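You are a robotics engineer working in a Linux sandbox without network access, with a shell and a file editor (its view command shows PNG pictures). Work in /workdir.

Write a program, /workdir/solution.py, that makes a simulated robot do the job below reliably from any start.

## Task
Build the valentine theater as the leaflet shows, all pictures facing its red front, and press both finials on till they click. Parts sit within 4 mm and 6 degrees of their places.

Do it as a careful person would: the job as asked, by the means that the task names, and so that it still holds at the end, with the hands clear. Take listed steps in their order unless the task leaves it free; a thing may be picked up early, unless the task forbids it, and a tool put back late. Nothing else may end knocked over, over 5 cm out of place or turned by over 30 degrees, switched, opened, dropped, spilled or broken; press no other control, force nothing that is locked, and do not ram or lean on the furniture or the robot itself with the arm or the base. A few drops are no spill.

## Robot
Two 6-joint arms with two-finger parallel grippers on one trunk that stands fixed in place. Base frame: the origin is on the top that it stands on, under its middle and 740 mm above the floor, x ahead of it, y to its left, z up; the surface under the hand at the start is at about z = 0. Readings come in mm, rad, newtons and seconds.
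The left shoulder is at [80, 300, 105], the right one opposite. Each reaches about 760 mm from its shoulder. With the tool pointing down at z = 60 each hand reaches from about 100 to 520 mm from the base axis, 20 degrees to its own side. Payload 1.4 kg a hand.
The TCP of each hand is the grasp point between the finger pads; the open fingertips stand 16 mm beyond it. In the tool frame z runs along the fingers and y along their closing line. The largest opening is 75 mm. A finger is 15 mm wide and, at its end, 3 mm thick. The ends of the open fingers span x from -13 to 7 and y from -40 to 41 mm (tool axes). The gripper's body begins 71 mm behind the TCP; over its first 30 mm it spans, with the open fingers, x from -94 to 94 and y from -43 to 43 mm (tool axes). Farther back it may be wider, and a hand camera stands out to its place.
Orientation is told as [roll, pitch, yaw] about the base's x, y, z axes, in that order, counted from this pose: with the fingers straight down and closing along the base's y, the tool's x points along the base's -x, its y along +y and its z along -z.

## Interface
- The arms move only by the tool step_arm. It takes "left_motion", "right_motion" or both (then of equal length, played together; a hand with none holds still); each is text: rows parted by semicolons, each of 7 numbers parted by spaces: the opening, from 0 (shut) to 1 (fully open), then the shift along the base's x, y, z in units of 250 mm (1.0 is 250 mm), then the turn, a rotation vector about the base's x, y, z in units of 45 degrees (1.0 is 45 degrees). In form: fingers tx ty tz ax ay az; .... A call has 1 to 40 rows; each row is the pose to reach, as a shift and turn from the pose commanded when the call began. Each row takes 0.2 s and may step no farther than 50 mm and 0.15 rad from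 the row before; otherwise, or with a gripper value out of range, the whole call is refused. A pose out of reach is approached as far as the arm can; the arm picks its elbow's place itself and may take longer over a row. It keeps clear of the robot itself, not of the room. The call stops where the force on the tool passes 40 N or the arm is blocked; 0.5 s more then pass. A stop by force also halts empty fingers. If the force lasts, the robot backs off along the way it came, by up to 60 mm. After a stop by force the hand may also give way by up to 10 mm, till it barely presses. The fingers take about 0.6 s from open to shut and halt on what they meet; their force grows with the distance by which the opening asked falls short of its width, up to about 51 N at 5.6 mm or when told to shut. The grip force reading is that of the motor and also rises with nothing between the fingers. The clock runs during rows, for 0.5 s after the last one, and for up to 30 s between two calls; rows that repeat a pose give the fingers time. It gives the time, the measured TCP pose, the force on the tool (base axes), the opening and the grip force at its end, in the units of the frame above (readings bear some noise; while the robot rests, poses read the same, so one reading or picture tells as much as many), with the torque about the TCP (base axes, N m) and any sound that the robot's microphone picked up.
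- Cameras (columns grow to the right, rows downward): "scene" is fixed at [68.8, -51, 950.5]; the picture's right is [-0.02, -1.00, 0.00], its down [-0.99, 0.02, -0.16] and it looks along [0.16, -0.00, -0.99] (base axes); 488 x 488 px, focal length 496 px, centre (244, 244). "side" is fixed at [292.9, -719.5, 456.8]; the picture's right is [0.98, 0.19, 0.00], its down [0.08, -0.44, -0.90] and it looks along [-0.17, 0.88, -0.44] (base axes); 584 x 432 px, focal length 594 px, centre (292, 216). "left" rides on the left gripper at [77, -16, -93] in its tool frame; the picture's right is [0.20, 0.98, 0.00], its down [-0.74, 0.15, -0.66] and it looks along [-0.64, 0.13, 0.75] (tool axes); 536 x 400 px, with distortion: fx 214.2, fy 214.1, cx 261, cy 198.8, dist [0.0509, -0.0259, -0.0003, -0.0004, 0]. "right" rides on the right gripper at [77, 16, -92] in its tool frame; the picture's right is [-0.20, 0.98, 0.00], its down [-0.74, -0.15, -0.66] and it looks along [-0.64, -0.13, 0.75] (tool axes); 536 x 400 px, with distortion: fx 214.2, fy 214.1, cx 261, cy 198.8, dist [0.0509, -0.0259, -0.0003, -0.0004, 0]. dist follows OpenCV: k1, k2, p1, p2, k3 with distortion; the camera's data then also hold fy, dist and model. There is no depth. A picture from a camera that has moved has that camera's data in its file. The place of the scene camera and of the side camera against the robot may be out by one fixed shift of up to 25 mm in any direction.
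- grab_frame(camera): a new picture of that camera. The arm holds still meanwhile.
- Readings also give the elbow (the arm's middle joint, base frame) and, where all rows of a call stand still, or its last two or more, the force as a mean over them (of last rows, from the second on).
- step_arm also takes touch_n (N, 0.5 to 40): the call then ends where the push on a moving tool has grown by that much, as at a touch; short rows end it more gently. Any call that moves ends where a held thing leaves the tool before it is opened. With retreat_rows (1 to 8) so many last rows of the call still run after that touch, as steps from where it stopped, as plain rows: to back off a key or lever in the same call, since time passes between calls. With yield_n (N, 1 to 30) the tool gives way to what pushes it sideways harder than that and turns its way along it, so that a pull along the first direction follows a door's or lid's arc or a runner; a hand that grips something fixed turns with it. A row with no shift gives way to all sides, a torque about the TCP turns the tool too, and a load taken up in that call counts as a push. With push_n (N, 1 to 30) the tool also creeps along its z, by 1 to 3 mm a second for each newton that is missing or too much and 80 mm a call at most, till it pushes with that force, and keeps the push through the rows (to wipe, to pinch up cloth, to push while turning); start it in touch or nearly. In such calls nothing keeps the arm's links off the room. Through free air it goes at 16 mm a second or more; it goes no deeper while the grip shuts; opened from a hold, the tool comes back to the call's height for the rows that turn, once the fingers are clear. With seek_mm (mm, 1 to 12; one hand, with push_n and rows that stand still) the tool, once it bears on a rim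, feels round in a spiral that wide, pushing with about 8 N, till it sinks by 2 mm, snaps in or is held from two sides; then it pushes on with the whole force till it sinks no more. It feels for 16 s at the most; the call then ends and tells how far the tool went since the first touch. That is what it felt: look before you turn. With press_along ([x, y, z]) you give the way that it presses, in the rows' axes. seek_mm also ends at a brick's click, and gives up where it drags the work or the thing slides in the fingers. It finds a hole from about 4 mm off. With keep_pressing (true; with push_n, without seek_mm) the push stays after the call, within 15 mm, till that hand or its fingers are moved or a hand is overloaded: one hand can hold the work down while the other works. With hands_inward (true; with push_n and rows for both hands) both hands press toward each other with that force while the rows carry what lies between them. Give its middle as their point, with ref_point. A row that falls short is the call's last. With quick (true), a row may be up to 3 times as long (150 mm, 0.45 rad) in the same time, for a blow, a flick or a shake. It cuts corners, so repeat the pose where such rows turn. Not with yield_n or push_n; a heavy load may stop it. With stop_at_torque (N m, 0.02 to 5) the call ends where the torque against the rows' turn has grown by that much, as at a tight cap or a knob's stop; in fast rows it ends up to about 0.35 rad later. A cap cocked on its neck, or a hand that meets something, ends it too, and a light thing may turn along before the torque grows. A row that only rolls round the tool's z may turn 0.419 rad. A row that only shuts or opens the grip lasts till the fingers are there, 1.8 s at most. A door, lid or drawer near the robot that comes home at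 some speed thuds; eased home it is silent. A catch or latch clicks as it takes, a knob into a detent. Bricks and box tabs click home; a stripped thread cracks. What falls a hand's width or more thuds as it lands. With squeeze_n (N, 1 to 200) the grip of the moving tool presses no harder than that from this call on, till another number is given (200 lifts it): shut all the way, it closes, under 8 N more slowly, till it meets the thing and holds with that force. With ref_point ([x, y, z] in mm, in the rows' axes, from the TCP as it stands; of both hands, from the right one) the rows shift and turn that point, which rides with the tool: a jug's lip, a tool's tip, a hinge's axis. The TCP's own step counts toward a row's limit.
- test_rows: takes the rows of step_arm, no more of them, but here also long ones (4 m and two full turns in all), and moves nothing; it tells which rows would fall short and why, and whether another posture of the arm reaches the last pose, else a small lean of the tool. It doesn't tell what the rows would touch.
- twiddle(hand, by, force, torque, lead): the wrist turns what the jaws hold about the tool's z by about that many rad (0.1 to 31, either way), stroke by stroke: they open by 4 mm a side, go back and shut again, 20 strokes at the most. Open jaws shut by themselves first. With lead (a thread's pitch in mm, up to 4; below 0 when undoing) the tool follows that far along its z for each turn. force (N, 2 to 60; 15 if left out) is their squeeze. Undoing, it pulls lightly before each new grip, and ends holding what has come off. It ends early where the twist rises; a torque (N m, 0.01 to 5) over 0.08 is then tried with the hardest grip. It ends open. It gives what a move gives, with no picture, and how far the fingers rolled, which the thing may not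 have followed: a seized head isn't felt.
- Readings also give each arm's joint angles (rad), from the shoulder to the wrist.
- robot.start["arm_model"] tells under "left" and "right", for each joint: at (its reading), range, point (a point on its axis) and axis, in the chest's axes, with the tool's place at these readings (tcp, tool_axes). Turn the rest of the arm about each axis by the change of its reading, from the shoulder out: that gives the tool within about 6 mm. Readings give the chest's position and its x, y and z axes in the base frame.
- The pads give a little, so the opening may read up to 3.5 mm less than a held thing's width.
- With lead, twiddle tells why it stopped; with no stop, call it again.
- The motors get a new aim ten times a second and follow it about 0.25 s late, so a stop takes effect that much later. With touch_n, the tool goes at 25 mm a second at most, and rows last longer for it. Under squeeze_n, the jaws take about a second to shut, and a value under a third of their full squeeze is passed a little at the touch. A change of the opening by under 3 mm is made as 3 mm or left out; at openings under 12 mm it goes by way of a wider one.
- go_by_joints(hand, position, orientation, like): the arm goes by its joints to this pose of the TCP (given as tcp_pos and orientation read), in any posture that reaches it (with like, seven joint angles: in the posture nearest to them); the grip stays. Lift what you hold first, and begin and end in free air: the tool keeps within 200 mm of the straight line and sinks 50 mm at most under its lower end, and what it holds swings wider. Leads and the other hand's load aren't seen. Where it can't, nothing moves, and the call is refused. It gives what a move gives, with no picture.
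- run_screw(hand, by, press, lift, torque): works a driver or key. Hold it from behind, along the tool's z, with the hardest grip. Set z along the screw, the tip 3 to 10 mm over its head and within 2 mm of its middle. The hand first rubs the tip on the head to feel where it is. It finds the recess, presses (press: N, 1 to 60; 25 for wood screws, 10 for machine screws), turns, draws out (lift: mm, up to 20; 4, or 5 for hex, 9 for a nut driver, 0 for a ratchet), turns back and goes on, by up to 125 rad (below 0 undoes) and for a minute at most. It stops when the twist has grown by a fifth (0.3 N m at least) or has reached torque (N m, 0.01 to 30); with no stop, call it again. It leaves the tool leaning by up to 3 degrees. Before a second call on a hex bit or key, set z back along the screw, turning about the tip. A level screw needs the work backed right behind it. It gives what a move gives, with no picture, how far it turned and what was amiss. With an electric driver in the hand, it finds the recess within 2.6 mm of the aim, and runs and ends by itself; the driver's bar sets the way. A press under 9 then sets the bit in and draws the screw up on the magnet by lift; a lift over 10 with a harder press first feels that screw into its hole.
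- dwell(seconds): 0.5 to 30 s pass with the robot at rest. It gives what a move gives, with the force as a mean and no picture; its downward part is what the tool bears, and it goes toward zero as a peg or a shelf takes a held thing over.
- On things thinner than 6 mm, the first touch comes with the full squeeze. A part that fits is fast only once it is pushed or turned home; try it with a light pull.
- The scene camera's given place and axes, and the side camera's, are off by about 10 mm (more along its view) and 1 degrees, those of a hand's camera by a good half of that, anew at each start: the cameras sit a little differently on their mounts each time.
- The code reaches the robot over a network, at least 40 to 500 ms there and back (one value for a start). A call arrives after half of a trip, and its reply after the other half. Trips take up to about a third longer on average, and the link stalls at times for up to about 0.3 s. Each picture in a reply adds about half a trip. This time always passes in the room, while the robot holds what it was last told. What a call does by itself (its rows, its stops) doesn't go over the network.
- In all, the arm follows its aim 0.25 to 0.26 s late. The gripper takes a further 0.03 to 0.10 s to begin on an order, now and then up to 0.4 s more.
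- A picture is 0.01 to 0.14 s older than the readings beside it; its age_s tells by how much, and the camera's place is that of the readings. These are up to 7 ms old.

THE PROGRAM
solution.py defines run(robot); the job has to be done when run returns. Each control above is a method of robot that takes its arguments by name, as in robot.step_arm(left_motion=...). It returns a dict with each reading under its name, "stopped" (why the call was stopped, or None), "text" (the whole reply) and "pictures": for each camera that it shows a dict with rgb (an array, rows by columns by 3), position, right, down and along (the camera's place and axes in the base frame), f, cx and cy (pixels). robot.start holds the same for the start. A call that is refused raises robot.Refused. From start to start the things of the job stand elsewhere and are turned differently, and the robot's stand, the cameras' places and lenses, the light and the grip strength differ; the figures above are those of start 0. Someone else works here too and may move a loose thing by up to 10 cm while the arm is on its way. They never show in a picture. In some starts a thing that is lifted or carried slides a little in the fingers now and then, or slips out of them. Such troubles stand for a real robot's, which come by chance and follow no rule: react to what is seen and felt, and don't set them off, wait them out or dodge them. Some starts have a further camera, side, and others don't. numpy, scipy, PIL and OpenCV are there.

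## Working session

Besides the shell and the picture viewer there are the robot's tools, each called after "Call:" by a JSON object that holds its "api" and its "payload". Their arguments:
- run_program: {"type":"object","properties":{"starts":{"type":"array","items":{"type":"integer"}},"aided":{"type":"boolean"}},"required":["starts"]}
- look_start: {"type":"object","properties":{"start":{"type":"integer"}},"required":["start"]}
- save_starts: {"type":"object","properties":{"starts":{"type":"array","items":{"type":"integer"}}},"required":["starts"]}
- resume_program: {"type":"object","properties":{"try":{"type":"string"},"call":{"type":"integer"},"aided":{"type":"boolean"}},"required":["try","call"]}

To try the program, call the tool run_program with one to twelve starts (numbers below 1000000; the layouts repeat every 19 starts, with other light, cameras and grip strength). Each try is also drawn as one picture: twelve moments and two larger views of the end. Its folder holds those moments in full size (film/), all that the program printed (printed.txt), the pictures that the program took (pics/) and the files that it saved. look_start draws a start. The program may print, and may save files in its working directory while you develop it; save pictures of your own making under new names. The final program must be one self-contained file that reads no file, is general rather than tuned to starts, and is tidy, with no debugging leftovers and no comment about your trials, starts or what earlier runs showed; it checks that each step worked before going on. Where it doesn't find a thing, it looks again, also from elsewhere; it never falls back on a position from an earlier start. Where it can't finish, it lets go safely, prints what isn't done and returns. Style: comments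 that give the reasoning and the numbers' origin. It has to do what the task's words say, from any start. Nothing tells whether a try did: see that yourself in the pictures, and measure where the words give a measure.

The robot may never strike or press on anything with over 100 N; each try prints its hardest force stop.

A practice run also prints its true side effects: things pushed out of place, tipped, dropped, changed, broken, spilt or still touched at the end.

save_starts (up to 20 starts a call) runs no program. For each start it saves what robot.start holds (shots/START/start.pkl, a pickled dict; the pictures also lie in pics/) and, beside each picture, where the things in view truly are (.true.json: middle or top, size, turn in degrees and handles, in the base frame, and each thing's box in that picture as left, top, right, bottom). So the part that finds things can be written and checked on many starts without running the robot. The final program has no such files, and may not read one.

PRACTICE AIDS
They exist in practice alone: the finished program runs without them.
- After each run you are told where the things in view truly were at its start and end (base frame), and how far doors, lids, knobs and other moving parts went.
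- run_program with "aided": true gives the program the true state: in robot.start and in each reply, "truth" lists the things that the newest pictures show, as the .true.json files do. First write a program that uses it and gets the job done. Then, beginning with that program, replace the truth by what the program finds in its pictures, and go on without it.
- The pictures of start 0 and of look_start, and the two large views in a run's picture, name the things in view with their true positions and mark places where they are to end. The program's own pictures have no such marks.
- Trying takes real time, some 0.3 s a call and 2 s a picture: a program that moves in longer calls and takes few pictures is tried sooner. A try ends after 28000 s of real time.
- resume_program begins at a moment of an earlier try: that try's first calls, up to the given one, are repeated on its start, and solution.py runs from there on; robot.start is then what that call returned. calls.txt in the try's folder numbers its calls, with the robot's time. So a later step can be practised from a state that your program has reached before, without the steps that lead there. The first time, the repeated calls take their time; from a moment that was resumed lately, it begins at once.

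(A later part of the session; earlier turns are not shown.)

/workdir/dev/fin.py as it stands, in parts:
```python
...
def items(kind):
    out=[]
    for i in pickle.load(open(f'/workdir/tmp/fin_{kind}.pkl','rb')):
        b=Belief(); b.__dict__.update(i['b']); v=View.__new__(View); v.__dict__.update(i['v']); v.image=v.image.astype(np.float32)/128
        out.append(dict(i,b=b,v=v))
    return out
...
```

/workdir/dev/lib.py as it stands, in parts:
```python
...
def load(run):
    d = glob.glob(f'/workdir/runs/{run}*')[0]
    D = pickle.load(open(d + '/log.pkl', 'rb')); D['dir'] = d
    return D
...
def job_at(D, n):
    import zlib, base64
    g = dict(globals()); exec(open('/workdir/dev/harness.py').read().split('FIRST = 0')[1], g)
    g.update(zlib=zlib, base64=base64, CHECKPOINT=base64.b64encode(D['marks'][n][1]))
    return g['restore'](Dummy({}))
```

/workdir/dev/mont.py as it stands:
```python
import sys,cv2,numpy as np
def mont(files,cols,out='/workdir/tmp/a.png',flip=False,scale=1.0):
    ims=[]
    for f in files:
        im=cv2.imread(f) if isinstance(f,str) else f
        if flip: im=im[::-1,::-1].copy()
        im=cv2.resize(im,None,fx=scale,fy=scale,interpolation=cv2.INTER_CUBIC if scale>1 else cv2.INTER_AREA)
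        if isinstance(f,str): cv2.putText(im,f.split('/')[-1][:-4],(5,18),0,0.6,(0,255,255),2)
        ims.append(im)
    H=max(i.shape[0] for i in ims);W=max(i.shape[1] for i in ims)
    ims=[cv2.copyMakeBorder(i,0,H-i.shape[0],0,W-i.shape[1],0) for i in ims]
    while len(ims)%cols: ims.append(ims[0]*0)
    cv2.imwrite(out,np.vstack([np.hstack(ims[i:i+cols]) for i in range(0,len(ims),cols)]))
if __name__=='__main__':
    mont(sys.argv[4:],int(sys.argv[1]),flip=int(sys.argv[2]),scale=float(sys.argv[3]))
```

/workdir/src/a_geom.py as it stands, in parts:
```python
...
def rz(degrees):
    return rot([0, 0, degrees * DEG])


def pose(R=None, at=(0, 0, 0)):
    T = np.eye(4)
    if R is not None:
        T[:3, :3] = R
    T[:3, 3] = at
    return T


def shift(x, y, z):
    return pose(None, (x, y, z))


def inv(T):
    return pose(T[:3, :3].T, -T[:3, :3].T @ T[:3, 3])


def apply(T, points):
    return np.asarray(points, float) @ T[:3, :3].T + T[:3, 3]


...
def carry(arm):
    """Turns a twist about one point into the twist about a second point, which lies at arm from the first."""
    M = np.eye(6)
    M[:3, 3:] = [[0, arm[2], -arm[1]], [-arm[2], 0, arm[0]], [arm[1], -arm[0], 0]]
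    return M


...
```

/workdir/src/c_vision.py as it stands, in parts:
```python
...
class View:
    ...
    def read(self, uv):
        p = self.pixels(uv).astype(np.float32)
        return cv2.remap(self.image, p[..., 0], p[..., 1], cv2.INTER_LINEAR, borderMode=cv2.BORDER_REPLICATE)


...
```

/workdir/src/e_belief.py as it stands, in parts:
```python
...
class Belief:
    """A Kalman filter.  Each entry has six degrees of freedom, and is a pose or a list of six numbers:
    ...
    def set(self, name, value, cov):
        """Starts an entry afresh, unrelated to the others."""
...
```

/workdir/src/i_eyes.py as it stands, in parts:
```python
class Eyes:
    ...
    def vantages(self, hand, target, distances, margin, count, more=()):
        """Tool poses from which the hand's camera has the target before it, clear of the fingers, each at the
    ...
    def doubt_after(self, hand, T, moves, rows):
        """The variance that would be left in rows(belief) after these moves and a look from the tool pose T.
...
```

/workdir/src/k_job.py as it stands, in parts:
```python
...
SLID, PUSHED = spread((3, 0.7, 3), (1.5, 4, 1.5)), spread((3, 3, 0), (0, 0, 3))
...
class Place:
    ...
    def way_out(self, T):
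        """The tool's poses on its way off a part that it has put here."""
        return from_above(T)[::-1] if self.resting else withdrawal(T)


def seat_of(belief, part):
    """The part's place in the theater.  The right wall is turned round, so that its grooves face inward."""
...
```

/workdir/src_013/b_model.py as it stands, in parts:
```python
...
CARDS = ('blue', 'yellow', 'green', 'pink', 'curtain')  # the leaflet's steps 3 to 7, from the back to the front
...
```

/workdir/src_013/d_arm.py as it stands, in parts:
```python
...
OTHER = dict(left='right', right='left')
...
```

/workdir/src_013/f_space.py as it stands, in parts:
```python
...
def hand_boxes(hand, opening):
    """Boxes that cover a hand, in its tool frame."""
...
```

View /workdir/tmp/a.png

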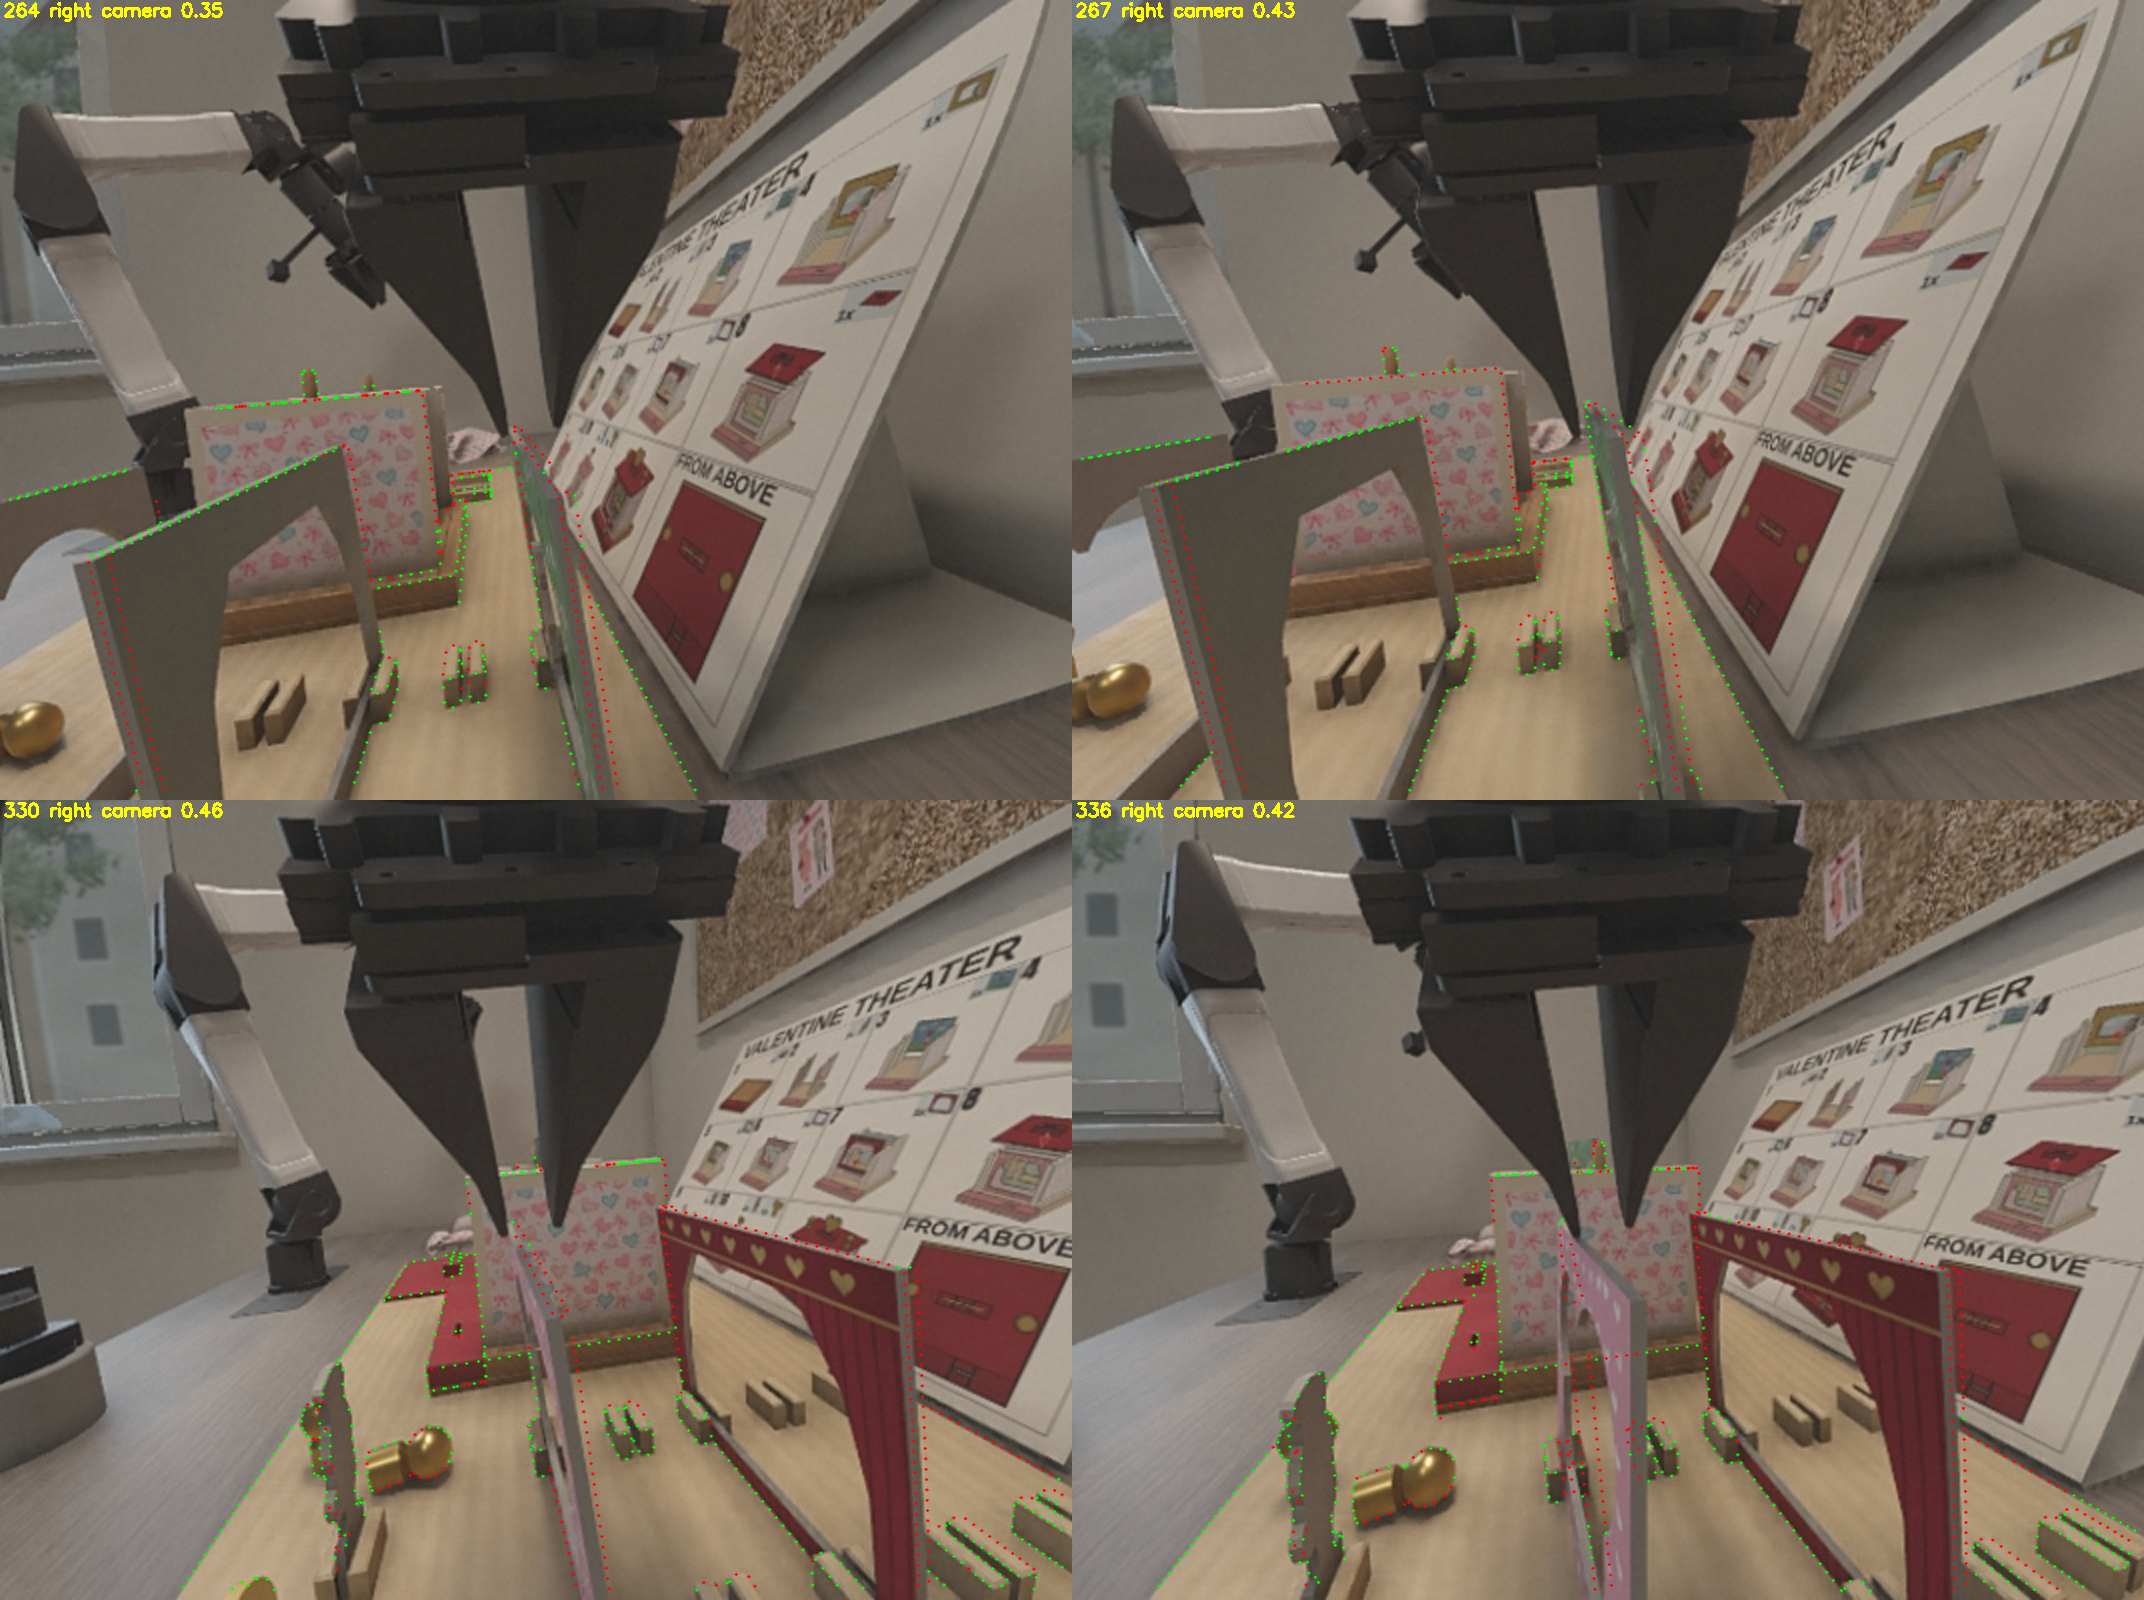

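```bash
cd /workdir; cat > dev/t50.py <<'EOF'
exec(open('/workdir/dev/lib.py').read())
def things(tr): return tr['things'] if isinstance(tr,dict) else tr
for run in sys.argv[1:]:
    D=load(run)
    t={x['name']:x for x in things(D['start']['truth'])}
    B=inv(pose(rz(t['theater board']['yaw']+90),t['theater board']['centre'][:2]+[0]))
    out=[];last=-99
    for n,(name,kw,r) in enumerate([(0,0,D['start'])]+D['log']):
        tr=things(r.get('truth') or [])
        c=[(x['name'][:1],round(float(apply(B,x['centre'])[0])),x['tilt']) for x in tr if 'scenery' in x['name'] and abs(apply(B,x['centre'])[1]+195)<5 and abs(apply(B,x['centre'])[2]-60)<2]
        if len(c)>=2 and r['time']-last>90: last=r['time']; out.append('%.0f: '%r['time']+' '.join('%s%d/%d'%x for x in sorted(c)))
    print(run,' | '.join(out))
EOF
python3 dev/t50.py 016_start48 016_start39 016_start44 016_start40 016_start41 015_start17 | cut -c1-400
for d in runs/015_* runs/016_*; do echo $d $(grep -B1 -A0 -E "lowered" $d/said.txt | grep -E "lowered" | awk '{print $1}' | tr '\n' ' '); done; grep -h -E "approach (blue|yellow|green|pink|curtain)" runs/016_*/said.txt | awk '{print $4,$5}' | tr -d '[' | awk '{v=($1==""?$2:$1); printf "%s ", v}'
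```

```text
runs/015_start14 [325] [650]
runs/015_start17 [345] [351]
runs/015_start18
runs/015_start21
runs/015_start23 [247]
runs/015_start27
runs/015_start33
runs/015_start34 [317] [322] [327]
runs/015_start36
runs/015_start37
runs/016_start21
runs/016_start38
runs/016_start39 [327] [332] [337] [342]
runs/016_start40
runs/016_start41
runs/016_start43
runs/016_start44 [204] [209] [215] [221] [267]
runs/016_start45
runs/016_start47
runs/016_start48 [303] [309] [315] [380] [385] [391] [451] [456] [461] [467] [506] [512] [518] [576] [582] [588] [649] [657] [665] [714] [724] [734]
runs/016_start50
runs/016_start54
0.27 0.39 0.15 0.23 0.34 0.36 0.32 0.35 0.44 0.43 0.39 0.33 0.28 0.19 0.36 0.24 0.28 0.16 0.41 0.38 0.35 0.44 0.27 0.21 0.42 0.34 0.41 0.4 0.22 0.24 0.45 0.49 0.44 0.46 0.17 0.31 0.34 0.32 0.17 0.32 0.46 0.41 0.33 0.36 0.23 0.22 0.33 0.36 0.19 0.22 0.44 0.46 0.47 0.43 0.23 0.21 0.4 0.36 0.39 0.38 0.51 0.45 0.27 0.38 0.24 0.16 0.36 0.32 0.06 0.16 0.46 0.43 0.36 0.47 0.27 0.23 0.37 0.31 0.31 0.27 0.34 0.4 0.34 0.43 0.22 0.24 0.41 0.31 0.11 0.11 0.41 0.39 0.41 0.45 0.24 0.23 0.31 0.31 0.34 0.3 0.33 0.34 0.42 0.39 0.4 0.29 0.37 0.43 0.14 0.2 0.42 0.35 0.34 0.26 0.37 0.38 0.44 0.44 0.13 0.15 0.37 0.35 0.18 0.21 0.37 0.44 Traceback (most recent call last):
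  File "/workdir/dev/t50.py", line 11, in <module>
    if len(c)>=2 and r['time']-last>90: last=r['time']; out.append('%.0f: '%r['time']+' '.join('%s%d/%d'%x for x in sorted(c)))
                     ~^^^^^^^^
KeyError: 'time'
```

```bash
cd /workdir; sed -i "s/if len(c)>=2 and r\['time'\]-last>90/if len(c)>=2 and 'time' in r and r['time']-last>90/" dev/t50.py; python3 dev/t50.py 016_start48 016_start39 016_start44 016_start40 016_start41 015_start17 | cut -c1-420
```

```text
016_start48 0: b89/0 g124/3 p-28/3 r48/3 y10/3 | 97: b89/0 g124/3 p-28/3 r48/3 y10/3 | 188: b89/0 g124/3 p-28/3 r48/3 y10/3 | 278: b89/0 g124/4 p-28/4 r48/4 y10/4 | 372: g123/5 p-28/4 r47/5 y9/5 | 466: g123/5 p-29/5 r47/5 | 561: p-29/5 r47/5
016_start39 0: b89/0 g125/3 p-28/3 r48/3 y10/3 | 93: b89/0 g125/3 p-28/3 r48/3 y10/3 | 184: b89/0 g124/3 p-28/3 r48/3 y10/3 | 276: b89/0 g124/3 p-28/4 r48/4 y10/3 | 375: b89/0 g124/4 p-28/4 r47/5 y9/4 | 471: g123/5 p-29/4 r47/5 y9/5 | 567: g123/5 p-29/5 r47/5 | 657: p-29/5 r47/5 | 748: p-29/5 r47/5 | 838: p-29/5 r47/5
016_start44 0: b89/0 g124/3 p-28/3 r48/3 y10/3 | 92: b89/0 g124/3 p-28/3 r48/3 y10/3 | 187: b89/0 g124/3 p-28/3 r48/3 y10/3 | 278: b89/0 g124/3 p-28/3 r48/4 y10/4 | 368: g124/4 p-28/4 r47/5 y9/4 | 463: g123/5 p-29/5 r47/5 y9/5 | 555: g123/5 p-29/5 r47/5 | 655: p-29/5 r47/5
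016_start40 0: b89/0 g124/3 p-28/3 r48/3 y10/3 | 94: b89/0 g124/3 p-28/3 r48/3 y10/3 | 185: b89/0 g124/3 p-28/3 r48/3 y10/3 | 275: b89/0 g124/3 p-28/3 r48/4 y10/3 | 366: g123/4 p-28/4 r47/5 y9/4 | 456: g123/5 p-28/4 r47/5
016_start41 0: b89/0 g124/3 p-28/3 r48/3 y10/3 | 91: b89/0 g124/3 p-28/3 r48/3 y10/3 | 186: b89/0 g124/3 p-28/3 r48/3 y10/3 | 280: b89/0 g124/3 p-28/3 r48/4 y10/3 | 375: b89/0 g124/4 p-28/4 r47/4 y9/4 | 465: g123/5 p-29/4 r47/5 y9/5 | 555: g123/5 p-29/5 r47/5 | 646: p-29/5 r47/5
015_start17 0: b89/0 g124/3 p-28/3 r48/3 y10/3 | 93: b89/0 g124/3 p-28/3 r48/3 y10/3 | 184: b89/0 g124/3 p-28/3 r48/3 y10/3 | 275: b89/0 g124/3 p-28/3 r48/3 y10/3 | 367: b89/0 g124/4 p-28/4 r47/4 y10/4 | 460: g123/5 p-28/4 r47/5 y9/5 | 556: g123/5 p-29/5 r47/5 | 647: g123/4 p-29/5 r47/5 | 738: p-29/5 r47/5
```

```bash
cd /workdir; for x in "015_start17 325 360" "015_start34 300 345" "016_start39 305 400" "016_start44 180 275" "015_start14 310 335" "015_start23 230 260"; do set -- $x; echo "== $1"; awk -v a=$2 -v b=$3 '{n=substr($1,2)+0; if(n>=a&&n<=b) print}' runs/$1/said.txt | grep -E "feel|lowered|left|TROUBLE|hover|WIDE|EARLY" | sed -E 's/\(([-0-9.]+), ([-0-9.]+), ([-0-9.]+)\)/\1:\3/g' | cut -c1-200; done
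```

```text
== 015_start17
[329] feel False [108.1:-0.8, 108.0:1.7, 106.6:-0.5, 105.6:0.1, 103.7:0.1, 102.5:0.6] max 1.7 [ -0.38   0.29 102.53   0.04  -0.13  -0.07]
[342] feel True [64.2:-0.1, 54.0:0.0, 45.7:0.8, 37.0:-0.1, 27.7:1.1, 24.4:1.5, 21.2:0.9, 18.8:2.3, 16.4:2.6] max 2.6 [-0.02  1.47 16.37  0.35 -0.27 -0.32]
[345] lowered [ 0.41 -0.89 18.92  0.09 -0.4  -0.3 ]
[348] feel True [18.7:-1.0, 16.9:1.4, 15.5:2.8] max 2.8 [-0.22 -0.04 15.48  0.04 -0.37 -0.65]
[351] lowered [ 0.35 -1.41 17.52 -0.21 -0.39 -0.35]
== 015_start34
[306] feel False [108.5:1.6, 106.7:-0.6, 105.1:1.3, 103.9:1.5, 102.7:0.4, 101.2:0.0] max 1.6 [ -0.76   0.45 101.25   0.1    0.14   0.13]
[314] feel True [96.4:0.0, 87.7:-0.2, 78.2:0.9, 69.1:0.0, 61.5:0.4, 52.4:0.6, 44.1:2.8, 37.3:3.9] max 3.9 [-0.26  0.55 37.27  0.22 -0.04 -0.17]
[317] WIDE stage 39 [0.53 5.  ] [0.08 6.  ] [ 0.82  3.81  0.    0.   -0.    0.74]
[317] lowered [-0.45 -2.2  37.7  -0.15 -0.11 -0.83]
[319] feel True [36.3:3.5, 27.3:9.8] max 9.8 [-0.96 -1.12 27.34  0.28 -0.06 -0.55]
[322] WIDE green 9 [ 0.26 49.  ] [ 0.5 44. ] [-0.33 -1.07 -2.28 -0.71  0.17 -0.2 ]
[322] WIDE green 9 [ 0.26 49.  ] [ 0.5 45. ] [-0.14 -0.18 -0.13 -0.07  0.1  -0.14]
[322] WIDE green 9 [ 0.26 49.  ] [ 0.48 53.  ] [-1.01  0.08  0.08  0.1   0.47  0.2 ]
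[322] lowered [-1.99 -3.75 25.69 -0.4   1.04 -0.2 ]
[324] feel True [25.2:9.6, 24.1:9.8] max 9.8 [-1.6  -3.7  24.12 -0.08  0.57 -0.46]
[327] lowered [-1.76 -3.87 24.94 -0.36  0.52 -0.39]
[330] feel True [24.4:9.5, 23.6:8.8, 22.6:12.7] max 12.7 [-1.67 -3.46 22.65  0.09 -0.05 -0.39]
[335] WIDE stage 110 [0.07 6.  ] [0.58 6.  ] [ 0.31 -5.   -0.    0.   -0.   -0.04]
[335] left green [ 0.51 73.  ] [-0.04 -0.2  -0.05 -0.04  0.01  0.09]
[340] WIDE pink 10 [ 0.07 59.  ] [ 0.28 59.  ] [-4.28 -0.12  0.   -0.01 -0.01  2.6 ]
== 016_start39
[310] EARLY 10.4 [-1.0, 0.0, 5.7]
[313] WIDE stage 12 [0. 0.] [0. 0.] [ 1.29 -4.51 -0.   -0.    0.   -0.05]
[313] hover [-0.  0. -0.] off [-3.32  9.12 -3.7   3.23  1.7  -1.19]
[322] feel False [106.1:1.6, 104.9:2.0, 104.2:0.8, 98.8:-1.1, 97.0:0.5, 96.5:2.8] max 2.8 [  2.06 -12.76  96.51  -2.5   -0.36  -0.72]
[324] feel True [91.0:1.5, 89.3:12.2] max 12.2 [ 4.18 -6.87 89.28 -0.89 -1.11 -0.77]
[327] WIDE green 6 [  0.23 156.  ] [  0.31 168.  ] [ 2.4  -7.24 13.93 -5.31 -1.85  0.2 ]
[327] lowered [  6.16 -16.88 103.83  -6.22  -2.55  -0.51]
[329] feel True [103.4:8.0, 97.8:11.8] max 11.8 [ 6.83 -2.7  97.78 -0.75 -2.12 -0.41]
[332] WIDE green 21 [  0.14 164.  ] [  0.3 176. ] [  3.42 -17.61   1.83  -9.82  -1.54  -0.92]
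[332] WIDE green 21 [  0.14 164.  ] [  0.3 172. ] [-2.93  2.16 -0.14  0.27  1.41  0.98]
[332] lowered [  6.38 -20.85 100.63 -10.26  -1.32  -0.01]
[334] feel True [102.0:9.1, 97.9:9.7] max 9.7 [ 6.96 -0.93 97.85 -0.8  -2.39  0.28]
[337] WIDE green 16 [  0.16 176.  ] [  0.3 184. ] [  2.71 -14.91   0.84  -8.02  -1.    -1.58]
[337] lowered [  9.01 -19.68 101.31  -8.69  -2.42  -1.66]
[339] feel True [101.8:7.7, 98.4:9.6] max 9.6 [ 7.5  -4.35 98.35 -0.89 -2.54  0.62]
[342] WIDE green 21 [  0.15 182.  ] [  0.31 179.  ] [  0.83 -10.87   1.56  -6.84  -0.48   0.12]
[342] lowered [  8.08 -19.61 101.54  -7.85  -2.07  -0.18]
[342] TROUBLE the green stops 98 mm above its place
[344] TROUBLE as the green is held, its place is out of reach
[346] TROUBLE as the green is held, its place is out of reach
[357] WIDE green 11 [  0.32 178.  ] [  0.42 185.  ] [-2.99  1.96  0.86 -0.47  0.87  2.2 ]
[357] hover [0. 0. 0.] off [-2.98  1.73  0.67 -1.36  0.95  1.84]
[364] feel True [12.8:0.8, 12.1:1.6, 12.2:3.2, 12.2:4.8] max 4.8 [ 0.03  1.4  12.19  0.52 -0.02 -0.1 ]
[368] hover [0. 0. 0.] off [-0.14  0.37  0.02  0.13  0.09 -0.7 ]
[375] feel True [13.1:1.3, 12.8:3.1, 12.7:2.8, 13.0:6.3] max 6.3 [ 0.42  1.68 12.98  0.78 -0.31  0.28]
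[380] hover [0.8 0.6 0. ] off [ 2.01 -0.45 -0.16  0.12 -0.29 -0.01]
[385] feel True [12.8:2.1, 12.7:5.1] max 5.1 [-0.37  0.73 12.72  0.35  0.14 -0.09]
[390] hover [-0.8 -0.6  0. ] off [-0.07  1.14 -0.35  0.13  0.26 -0.13]
[397] feel True [13.1:1.5, 12.7:2.8, 12.3:2.0, 12.1:3.2] max 3.2 [-0.55  2.39 12.06  0.91 -0.11 -0.1 ]
== 016_start44
[201] feel True [10.6:0.6, 8.3:0.0, 4.1:-1.8, 3.0:0.4, 1.8:0.3, -0.0:0.7, -2.2:0.3, -2.4:1.4, -2.8:3.9] max 3.9 [ 0.25  0.58 -2.79  0.44 -0.06  0.27]
[204] lowered [ 0.03  0.65 -1.94  0.42 -0.04 -0.  ]
[206] feel True [-2.0:1.8, -2.3:4.1] max 4.1 [-0.27  0.9  -2.25  0.42  0.04  0.05]
[209] lowered [ 0.17  1.28 -2.09  0.6  -0.07  0.08]
[212] feel True [-2.1:-0.1, -2.5:2.8, -2.6:5.9] max 5.9 [ 0.1   1.46 -2.65  0.72 -0.18  0.07]
[215] lowered [ 0.32  1.46 -1.63  0.81 -0.26  0.14]
[218] feel True [-1.6:0.0, -2.4:1.6, -2.8:4.9] max 4.9 [ 0.26  2.13 -2.85  0.81 -0.14  0.07]
[221] lowered [-0.2   1.13 -1.87  0.51  0.06 -0.1 ]
[221] TROUBLE the blue stops -3 mm above its place
[233] hover [-0.  0.  0.] off [ 0.37 -0.94  0.56 -0.56 -0.11  0.07]
[242] feel False [108.2:-1.3, 107.2:1.5, 105.8:1.5, 104.3:0.1, 103.6:-0.2, 102.6:0.4] max 1.5 [  0.07  -0.08 102.58   0.04  -0.12   0.09]
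[264] feel True [10.8:0.6, 7.5:0.5, 5.2:0.1, 3.3:-0.9, 2.2:0.0, -0.4:0.0, -1.7:1.7, -2.0:1.1, -2.3:5.2] max 5.2 [ 0.02  0.06 -2.26  0.38 -0.25 -0.06]
[267] lowered [ 0.54  0.65 -0.82  0.39 -0.46 -0.  ]
[270] feel True [-0.7:-0.2, -1.8:0.1, -2.2:5.7] max 5.7 [ 0.8   0.81 -2.17  0.5  -0.45  0.01]
[275] left blue [  0.24 102.  ] [ 0.07  0.36  0.06 -0.01  0.    0.17]
== 015_start14
[322] feel True [19.9:0.1, 17.4:0.3, 14.4:-0.6, 11.7:-0.6, 8.5:0.3, 5.4:1.2, 3.6:3.0, 3.3:3.3, 2.9:6.1] max 6.1 [-0.93  1.58  2.89  0.19  0.07  0.04]
[325] lowered [-0.56  0.31  4.01  0.14 -0.33  0.3 ]
[330] feel True [3.9:1.7, 3.5:3.7, 3.4:2.9, 2.4:4.8, 2.5:4.4] max 4.8 [-1.59  1.07  2.47  0.24  0.29  0.52]
[335] left green [ 0.59 70.  ] [-0.18  0.87  0.12  0.05  0.05 -0.11]
== 015_start23
[233] feel False [109.0:0.4, 107.4:0.7, 106.1:-0.5, 104.2:0.5, 103.6:0.0, 102.5:0.4] max 0.7 [ -0.84   0.57 102.52   0.17   0.08  -0.1 ]
[244] feel True [81.7:0.3, 71.2:1.5, 63.4:-1.1, 55.8:0.8, 45.0:0.4, 37.3:1.8, 28.6:2.1, 24.9:2.0, 22.1:1.7] max 2.1 [-0.82  2.38 22.11  0.49  0.07 -0.13]
[247] lowered [-0.95  1.23 23.15  0.29  0.1   0.11]
[259] feel True [16.1:1.9, 13.0:2.1, 9.9:2.0, 7.2:2.4, 4.1:1.3, 3.1:1.1, 2.6:2.0, 1.0:1.8, 0.1:4.7] max 4.7 [-1.43  2.82  0.13  0.29  0.04 -0.13]
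```

```bash
cd /workdir; cat > dev/t51.py <<'EOF'
# error of held cards against the walls, at the first check over the theater
exec(open('/workdir/dev/lib.py').read())
def things(tr): return tr['things'] if isinstance(tr,dict) else tr
rows={c:[] for c in CARDS}
for d in sorted(glob.glob('/workdir/runs/01[56]_*')):
    run=d.split('/')[-1]; D=load(run)
    t={x['name']:x for x in things(D['start']['truth'])}
    B=inv(pose(rz(t['theater board']['yaw']+90),t['theater board']['centre'][:2]+[0]))
    done=set()
    for i,s in enumerate(D['states']):
        h=s['before']['holder']
        if not h or len(s['cams'])<2: continue
        part=list(h)[0]
        if part not in CARDS or part in done: continue
        done.add(part)
        nxt=next(x for x in D['states'][i:] if x['n']>s['n'])
        b=Belief(); b.__dict__.update(copy.deepcopy(s['before'])); b.value=dict(s['after'])
        tr=things(D['log'][s['n']-1][2].get('truth') or [])
        c=apply(b.pose(part),(0,0,54))
        cand=[apply(B,x['centre']) for x in tr if x['name'].startswith(dict(curtain='red scen').get(part,part))]
        if cand: rows[part].append((c-cand[0])[1])
for c in CARDS: print(c,np.array(rows[c]).round(1))
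EOF
python3 dev/t51.py
cat > dev/t52.py <<'EOF'
exec(open('/workdir/dev/lib.py').read())
run,n=sys.argv[1],int(sys.argv[2])
D=load(run); print([ (k,v[0]) for k,v in D['marks'].items()][:30])
job=job_at(D,n); b=job.belief
part,hand=list(b.holder.items())[0]; place=seat_of(b,part); w=OTHER[hand]
def rows(trial):
    own = trial.rows(part)
    return np.concatenate([(own - carry(trial.pose(part)[:3, 3] - trial.pose(anchor)[:3, 3]) @ trial.rows(anchor)) * np.c_[[1, 1, 0.5, 25, 25, 50]] for anchor in place.anchors])
moves=[([part], SLID), (place.anchors, PUSHED)]
def per(T):
    return [math.sqrt(job.eyes.doubt_after(w,T,moves,lambda t:rows(t)[k:k+1])) for k in range(6)]
def cam(T): return (T@b.value[w+' camera'])[:3,3]
print('chosen',cam(b.tool(w)),np.round(per(b.tool(w)),2))
mouth = place.poses()[0][:3, 3] + (0, 0, place.depth + 5)
tool=place.poses()[0]@inv(b.value[part])
below = [(T, ranges) for T in (tool, place.way_out(tool)[-1], shift(0, 0, place.rise / 2) @ tool) for ranges in hand_boxes(hand, 15)]
t=time.time(); P=job.eyes.vantages(w,mouth,range(120,330,25),22,40,below); print(len(P),time.time()-t)
t=time.time(); S=sorted([(job.eyes.doubt_after(w,T,moves,rows),i) for i,T in enumerate(P)]); print(time.time()-t)
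for s,i in S[:14]: print(i,round(s,2),cam(P[i]),np.round(per(P[i]),2))
EOF
python3 dev/t52.py 016_start48 274
```

```text
blue [-0.2 -0.4 -0.7  0.3 -0.8 -1.   0.7 -0.2 -1.1  0.6 -1.4  0.5  0.3 -0.5  1.3 -0.6  0.2 -0.3 -0.4 -0.6  0.2]
yellow [ 0.2 -0.2  0.3  0.1 -0.8 -0.3 -0.4  0.4  1.   0.8 -0.5  0.1 -0.6 -0.   0.3  0.3 -0.3  0.7 -0.8 -0.5 -0.6]
green [-1.3 -2.2 -1.  -0.1 -0.4 -1.4 -0.9 -0.2 -1.1 -0.1 -0.  -3.2 -0.6 -0.1 -1.3  2.3  1.9 -1.5 -3.1 -0.2 -0.6]
pink [-0.2 -0.7  2.5  0.8  0.2 -0.7 -0.7 -0.1  0.3 -0.7  0.8  0.9 -0.1 -0.1  0.1 -0.1 -0.4  1.1  0.5  0.6  0.1]
curtain [ 0.2 -0.9 -0.5  0.3  0.2 -0.7 -0.6  0.5 -0.9 -0.6 -2.7 -0.5 -0.5 -1.  -0.2  0.   0.1 -0.4  0.1 -1.   0.1]
[(22, 'wall_a'), (34, 'wall_a over'), (58, 'wall_a'), (69, 'wall_a over'), (103, 'wall_b'), (115, 'wall_b over'), (149, 'blue'), (160, 'blue over'), (202, 'yellow'), (217, 'yellow over'), (262, 'green'), (274, 'green over'), (328, 'pink'), (349, 'pink over'), (412, 'curtain'), (424, 'curtain over'), (471, 'curtain over'), (531, 'curtain'), (542, 'curtain over'), (600, 'curtain'), (613, 'curtain over'), (680, 'roof'), (692, 'roof over'), (751, 'roof'), (755, 'roof'), (777, 'roof'), (799, 'roof'), (820, 'roof'), (842, 'roof'), (864, 'roof')]
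chosen [ 16.87 181.57 265.26] [0.29 1.18 0.46 0.41 0.1  0.2 ]
40 0.13314509391784668
1.9846792221069336
20 1.45 [-143.65  108.33  295.77] [0.57 0.46 0.21 0.11 0.19 0.35]
1 2.43 [-114.01  179.6   249.79] [0.61 0.83 0.2  0.19 0.21 0.25]
3 2.47 [-150.28  164.61  223.02] [0.78 0.7  0.16 0.14 0.2  0.26]
39 2.75 [-164.19  133.72  246.83] [0.86 0.63 0.2  0.15 0.26 0.36]
36 2.8 [-181.63  103.11  250.73] [0.91 0.49 0.21 0.14 0.3  0.45]
11 2.83 [-183.14   99.49  251.41] [0.91 0.48 0.2  0.15 0.3  0.47]
13 2.89 [-169.14  154.87  268.05] [0.83 0.71 0.25 0.16 0.24 0.36]
25 3.15 [-166.91  102.2   219.42] [1.01 0.51 0.18 0.15 0.29 0.43]
9 3.66 [-156.25   27.36  122.37] [0.86 0.5  0.17 0.14 0.19 0.87]
23 3.81 [-133.    131.45  130.42] [1.08 0.72 0.18 0.11 0.22 0.36]
2 3.85 [-125.63  180.55  233.26] [0.87 0.97 0.22 0.21 0.28 0.32]
15 4.13 [-160.45  -65.32   72.33] [1.09 0.52 0.31 0.17 0.21 0.67]
14 4.24 [-183.02  -14.28  121.69] [1.01 0.54 0.21 0.17 0.25 0.81]
27 4.67 [-206.76  121.35  243.68] [1.2  0.61 0.25 0.23 0.34 0.56]
```

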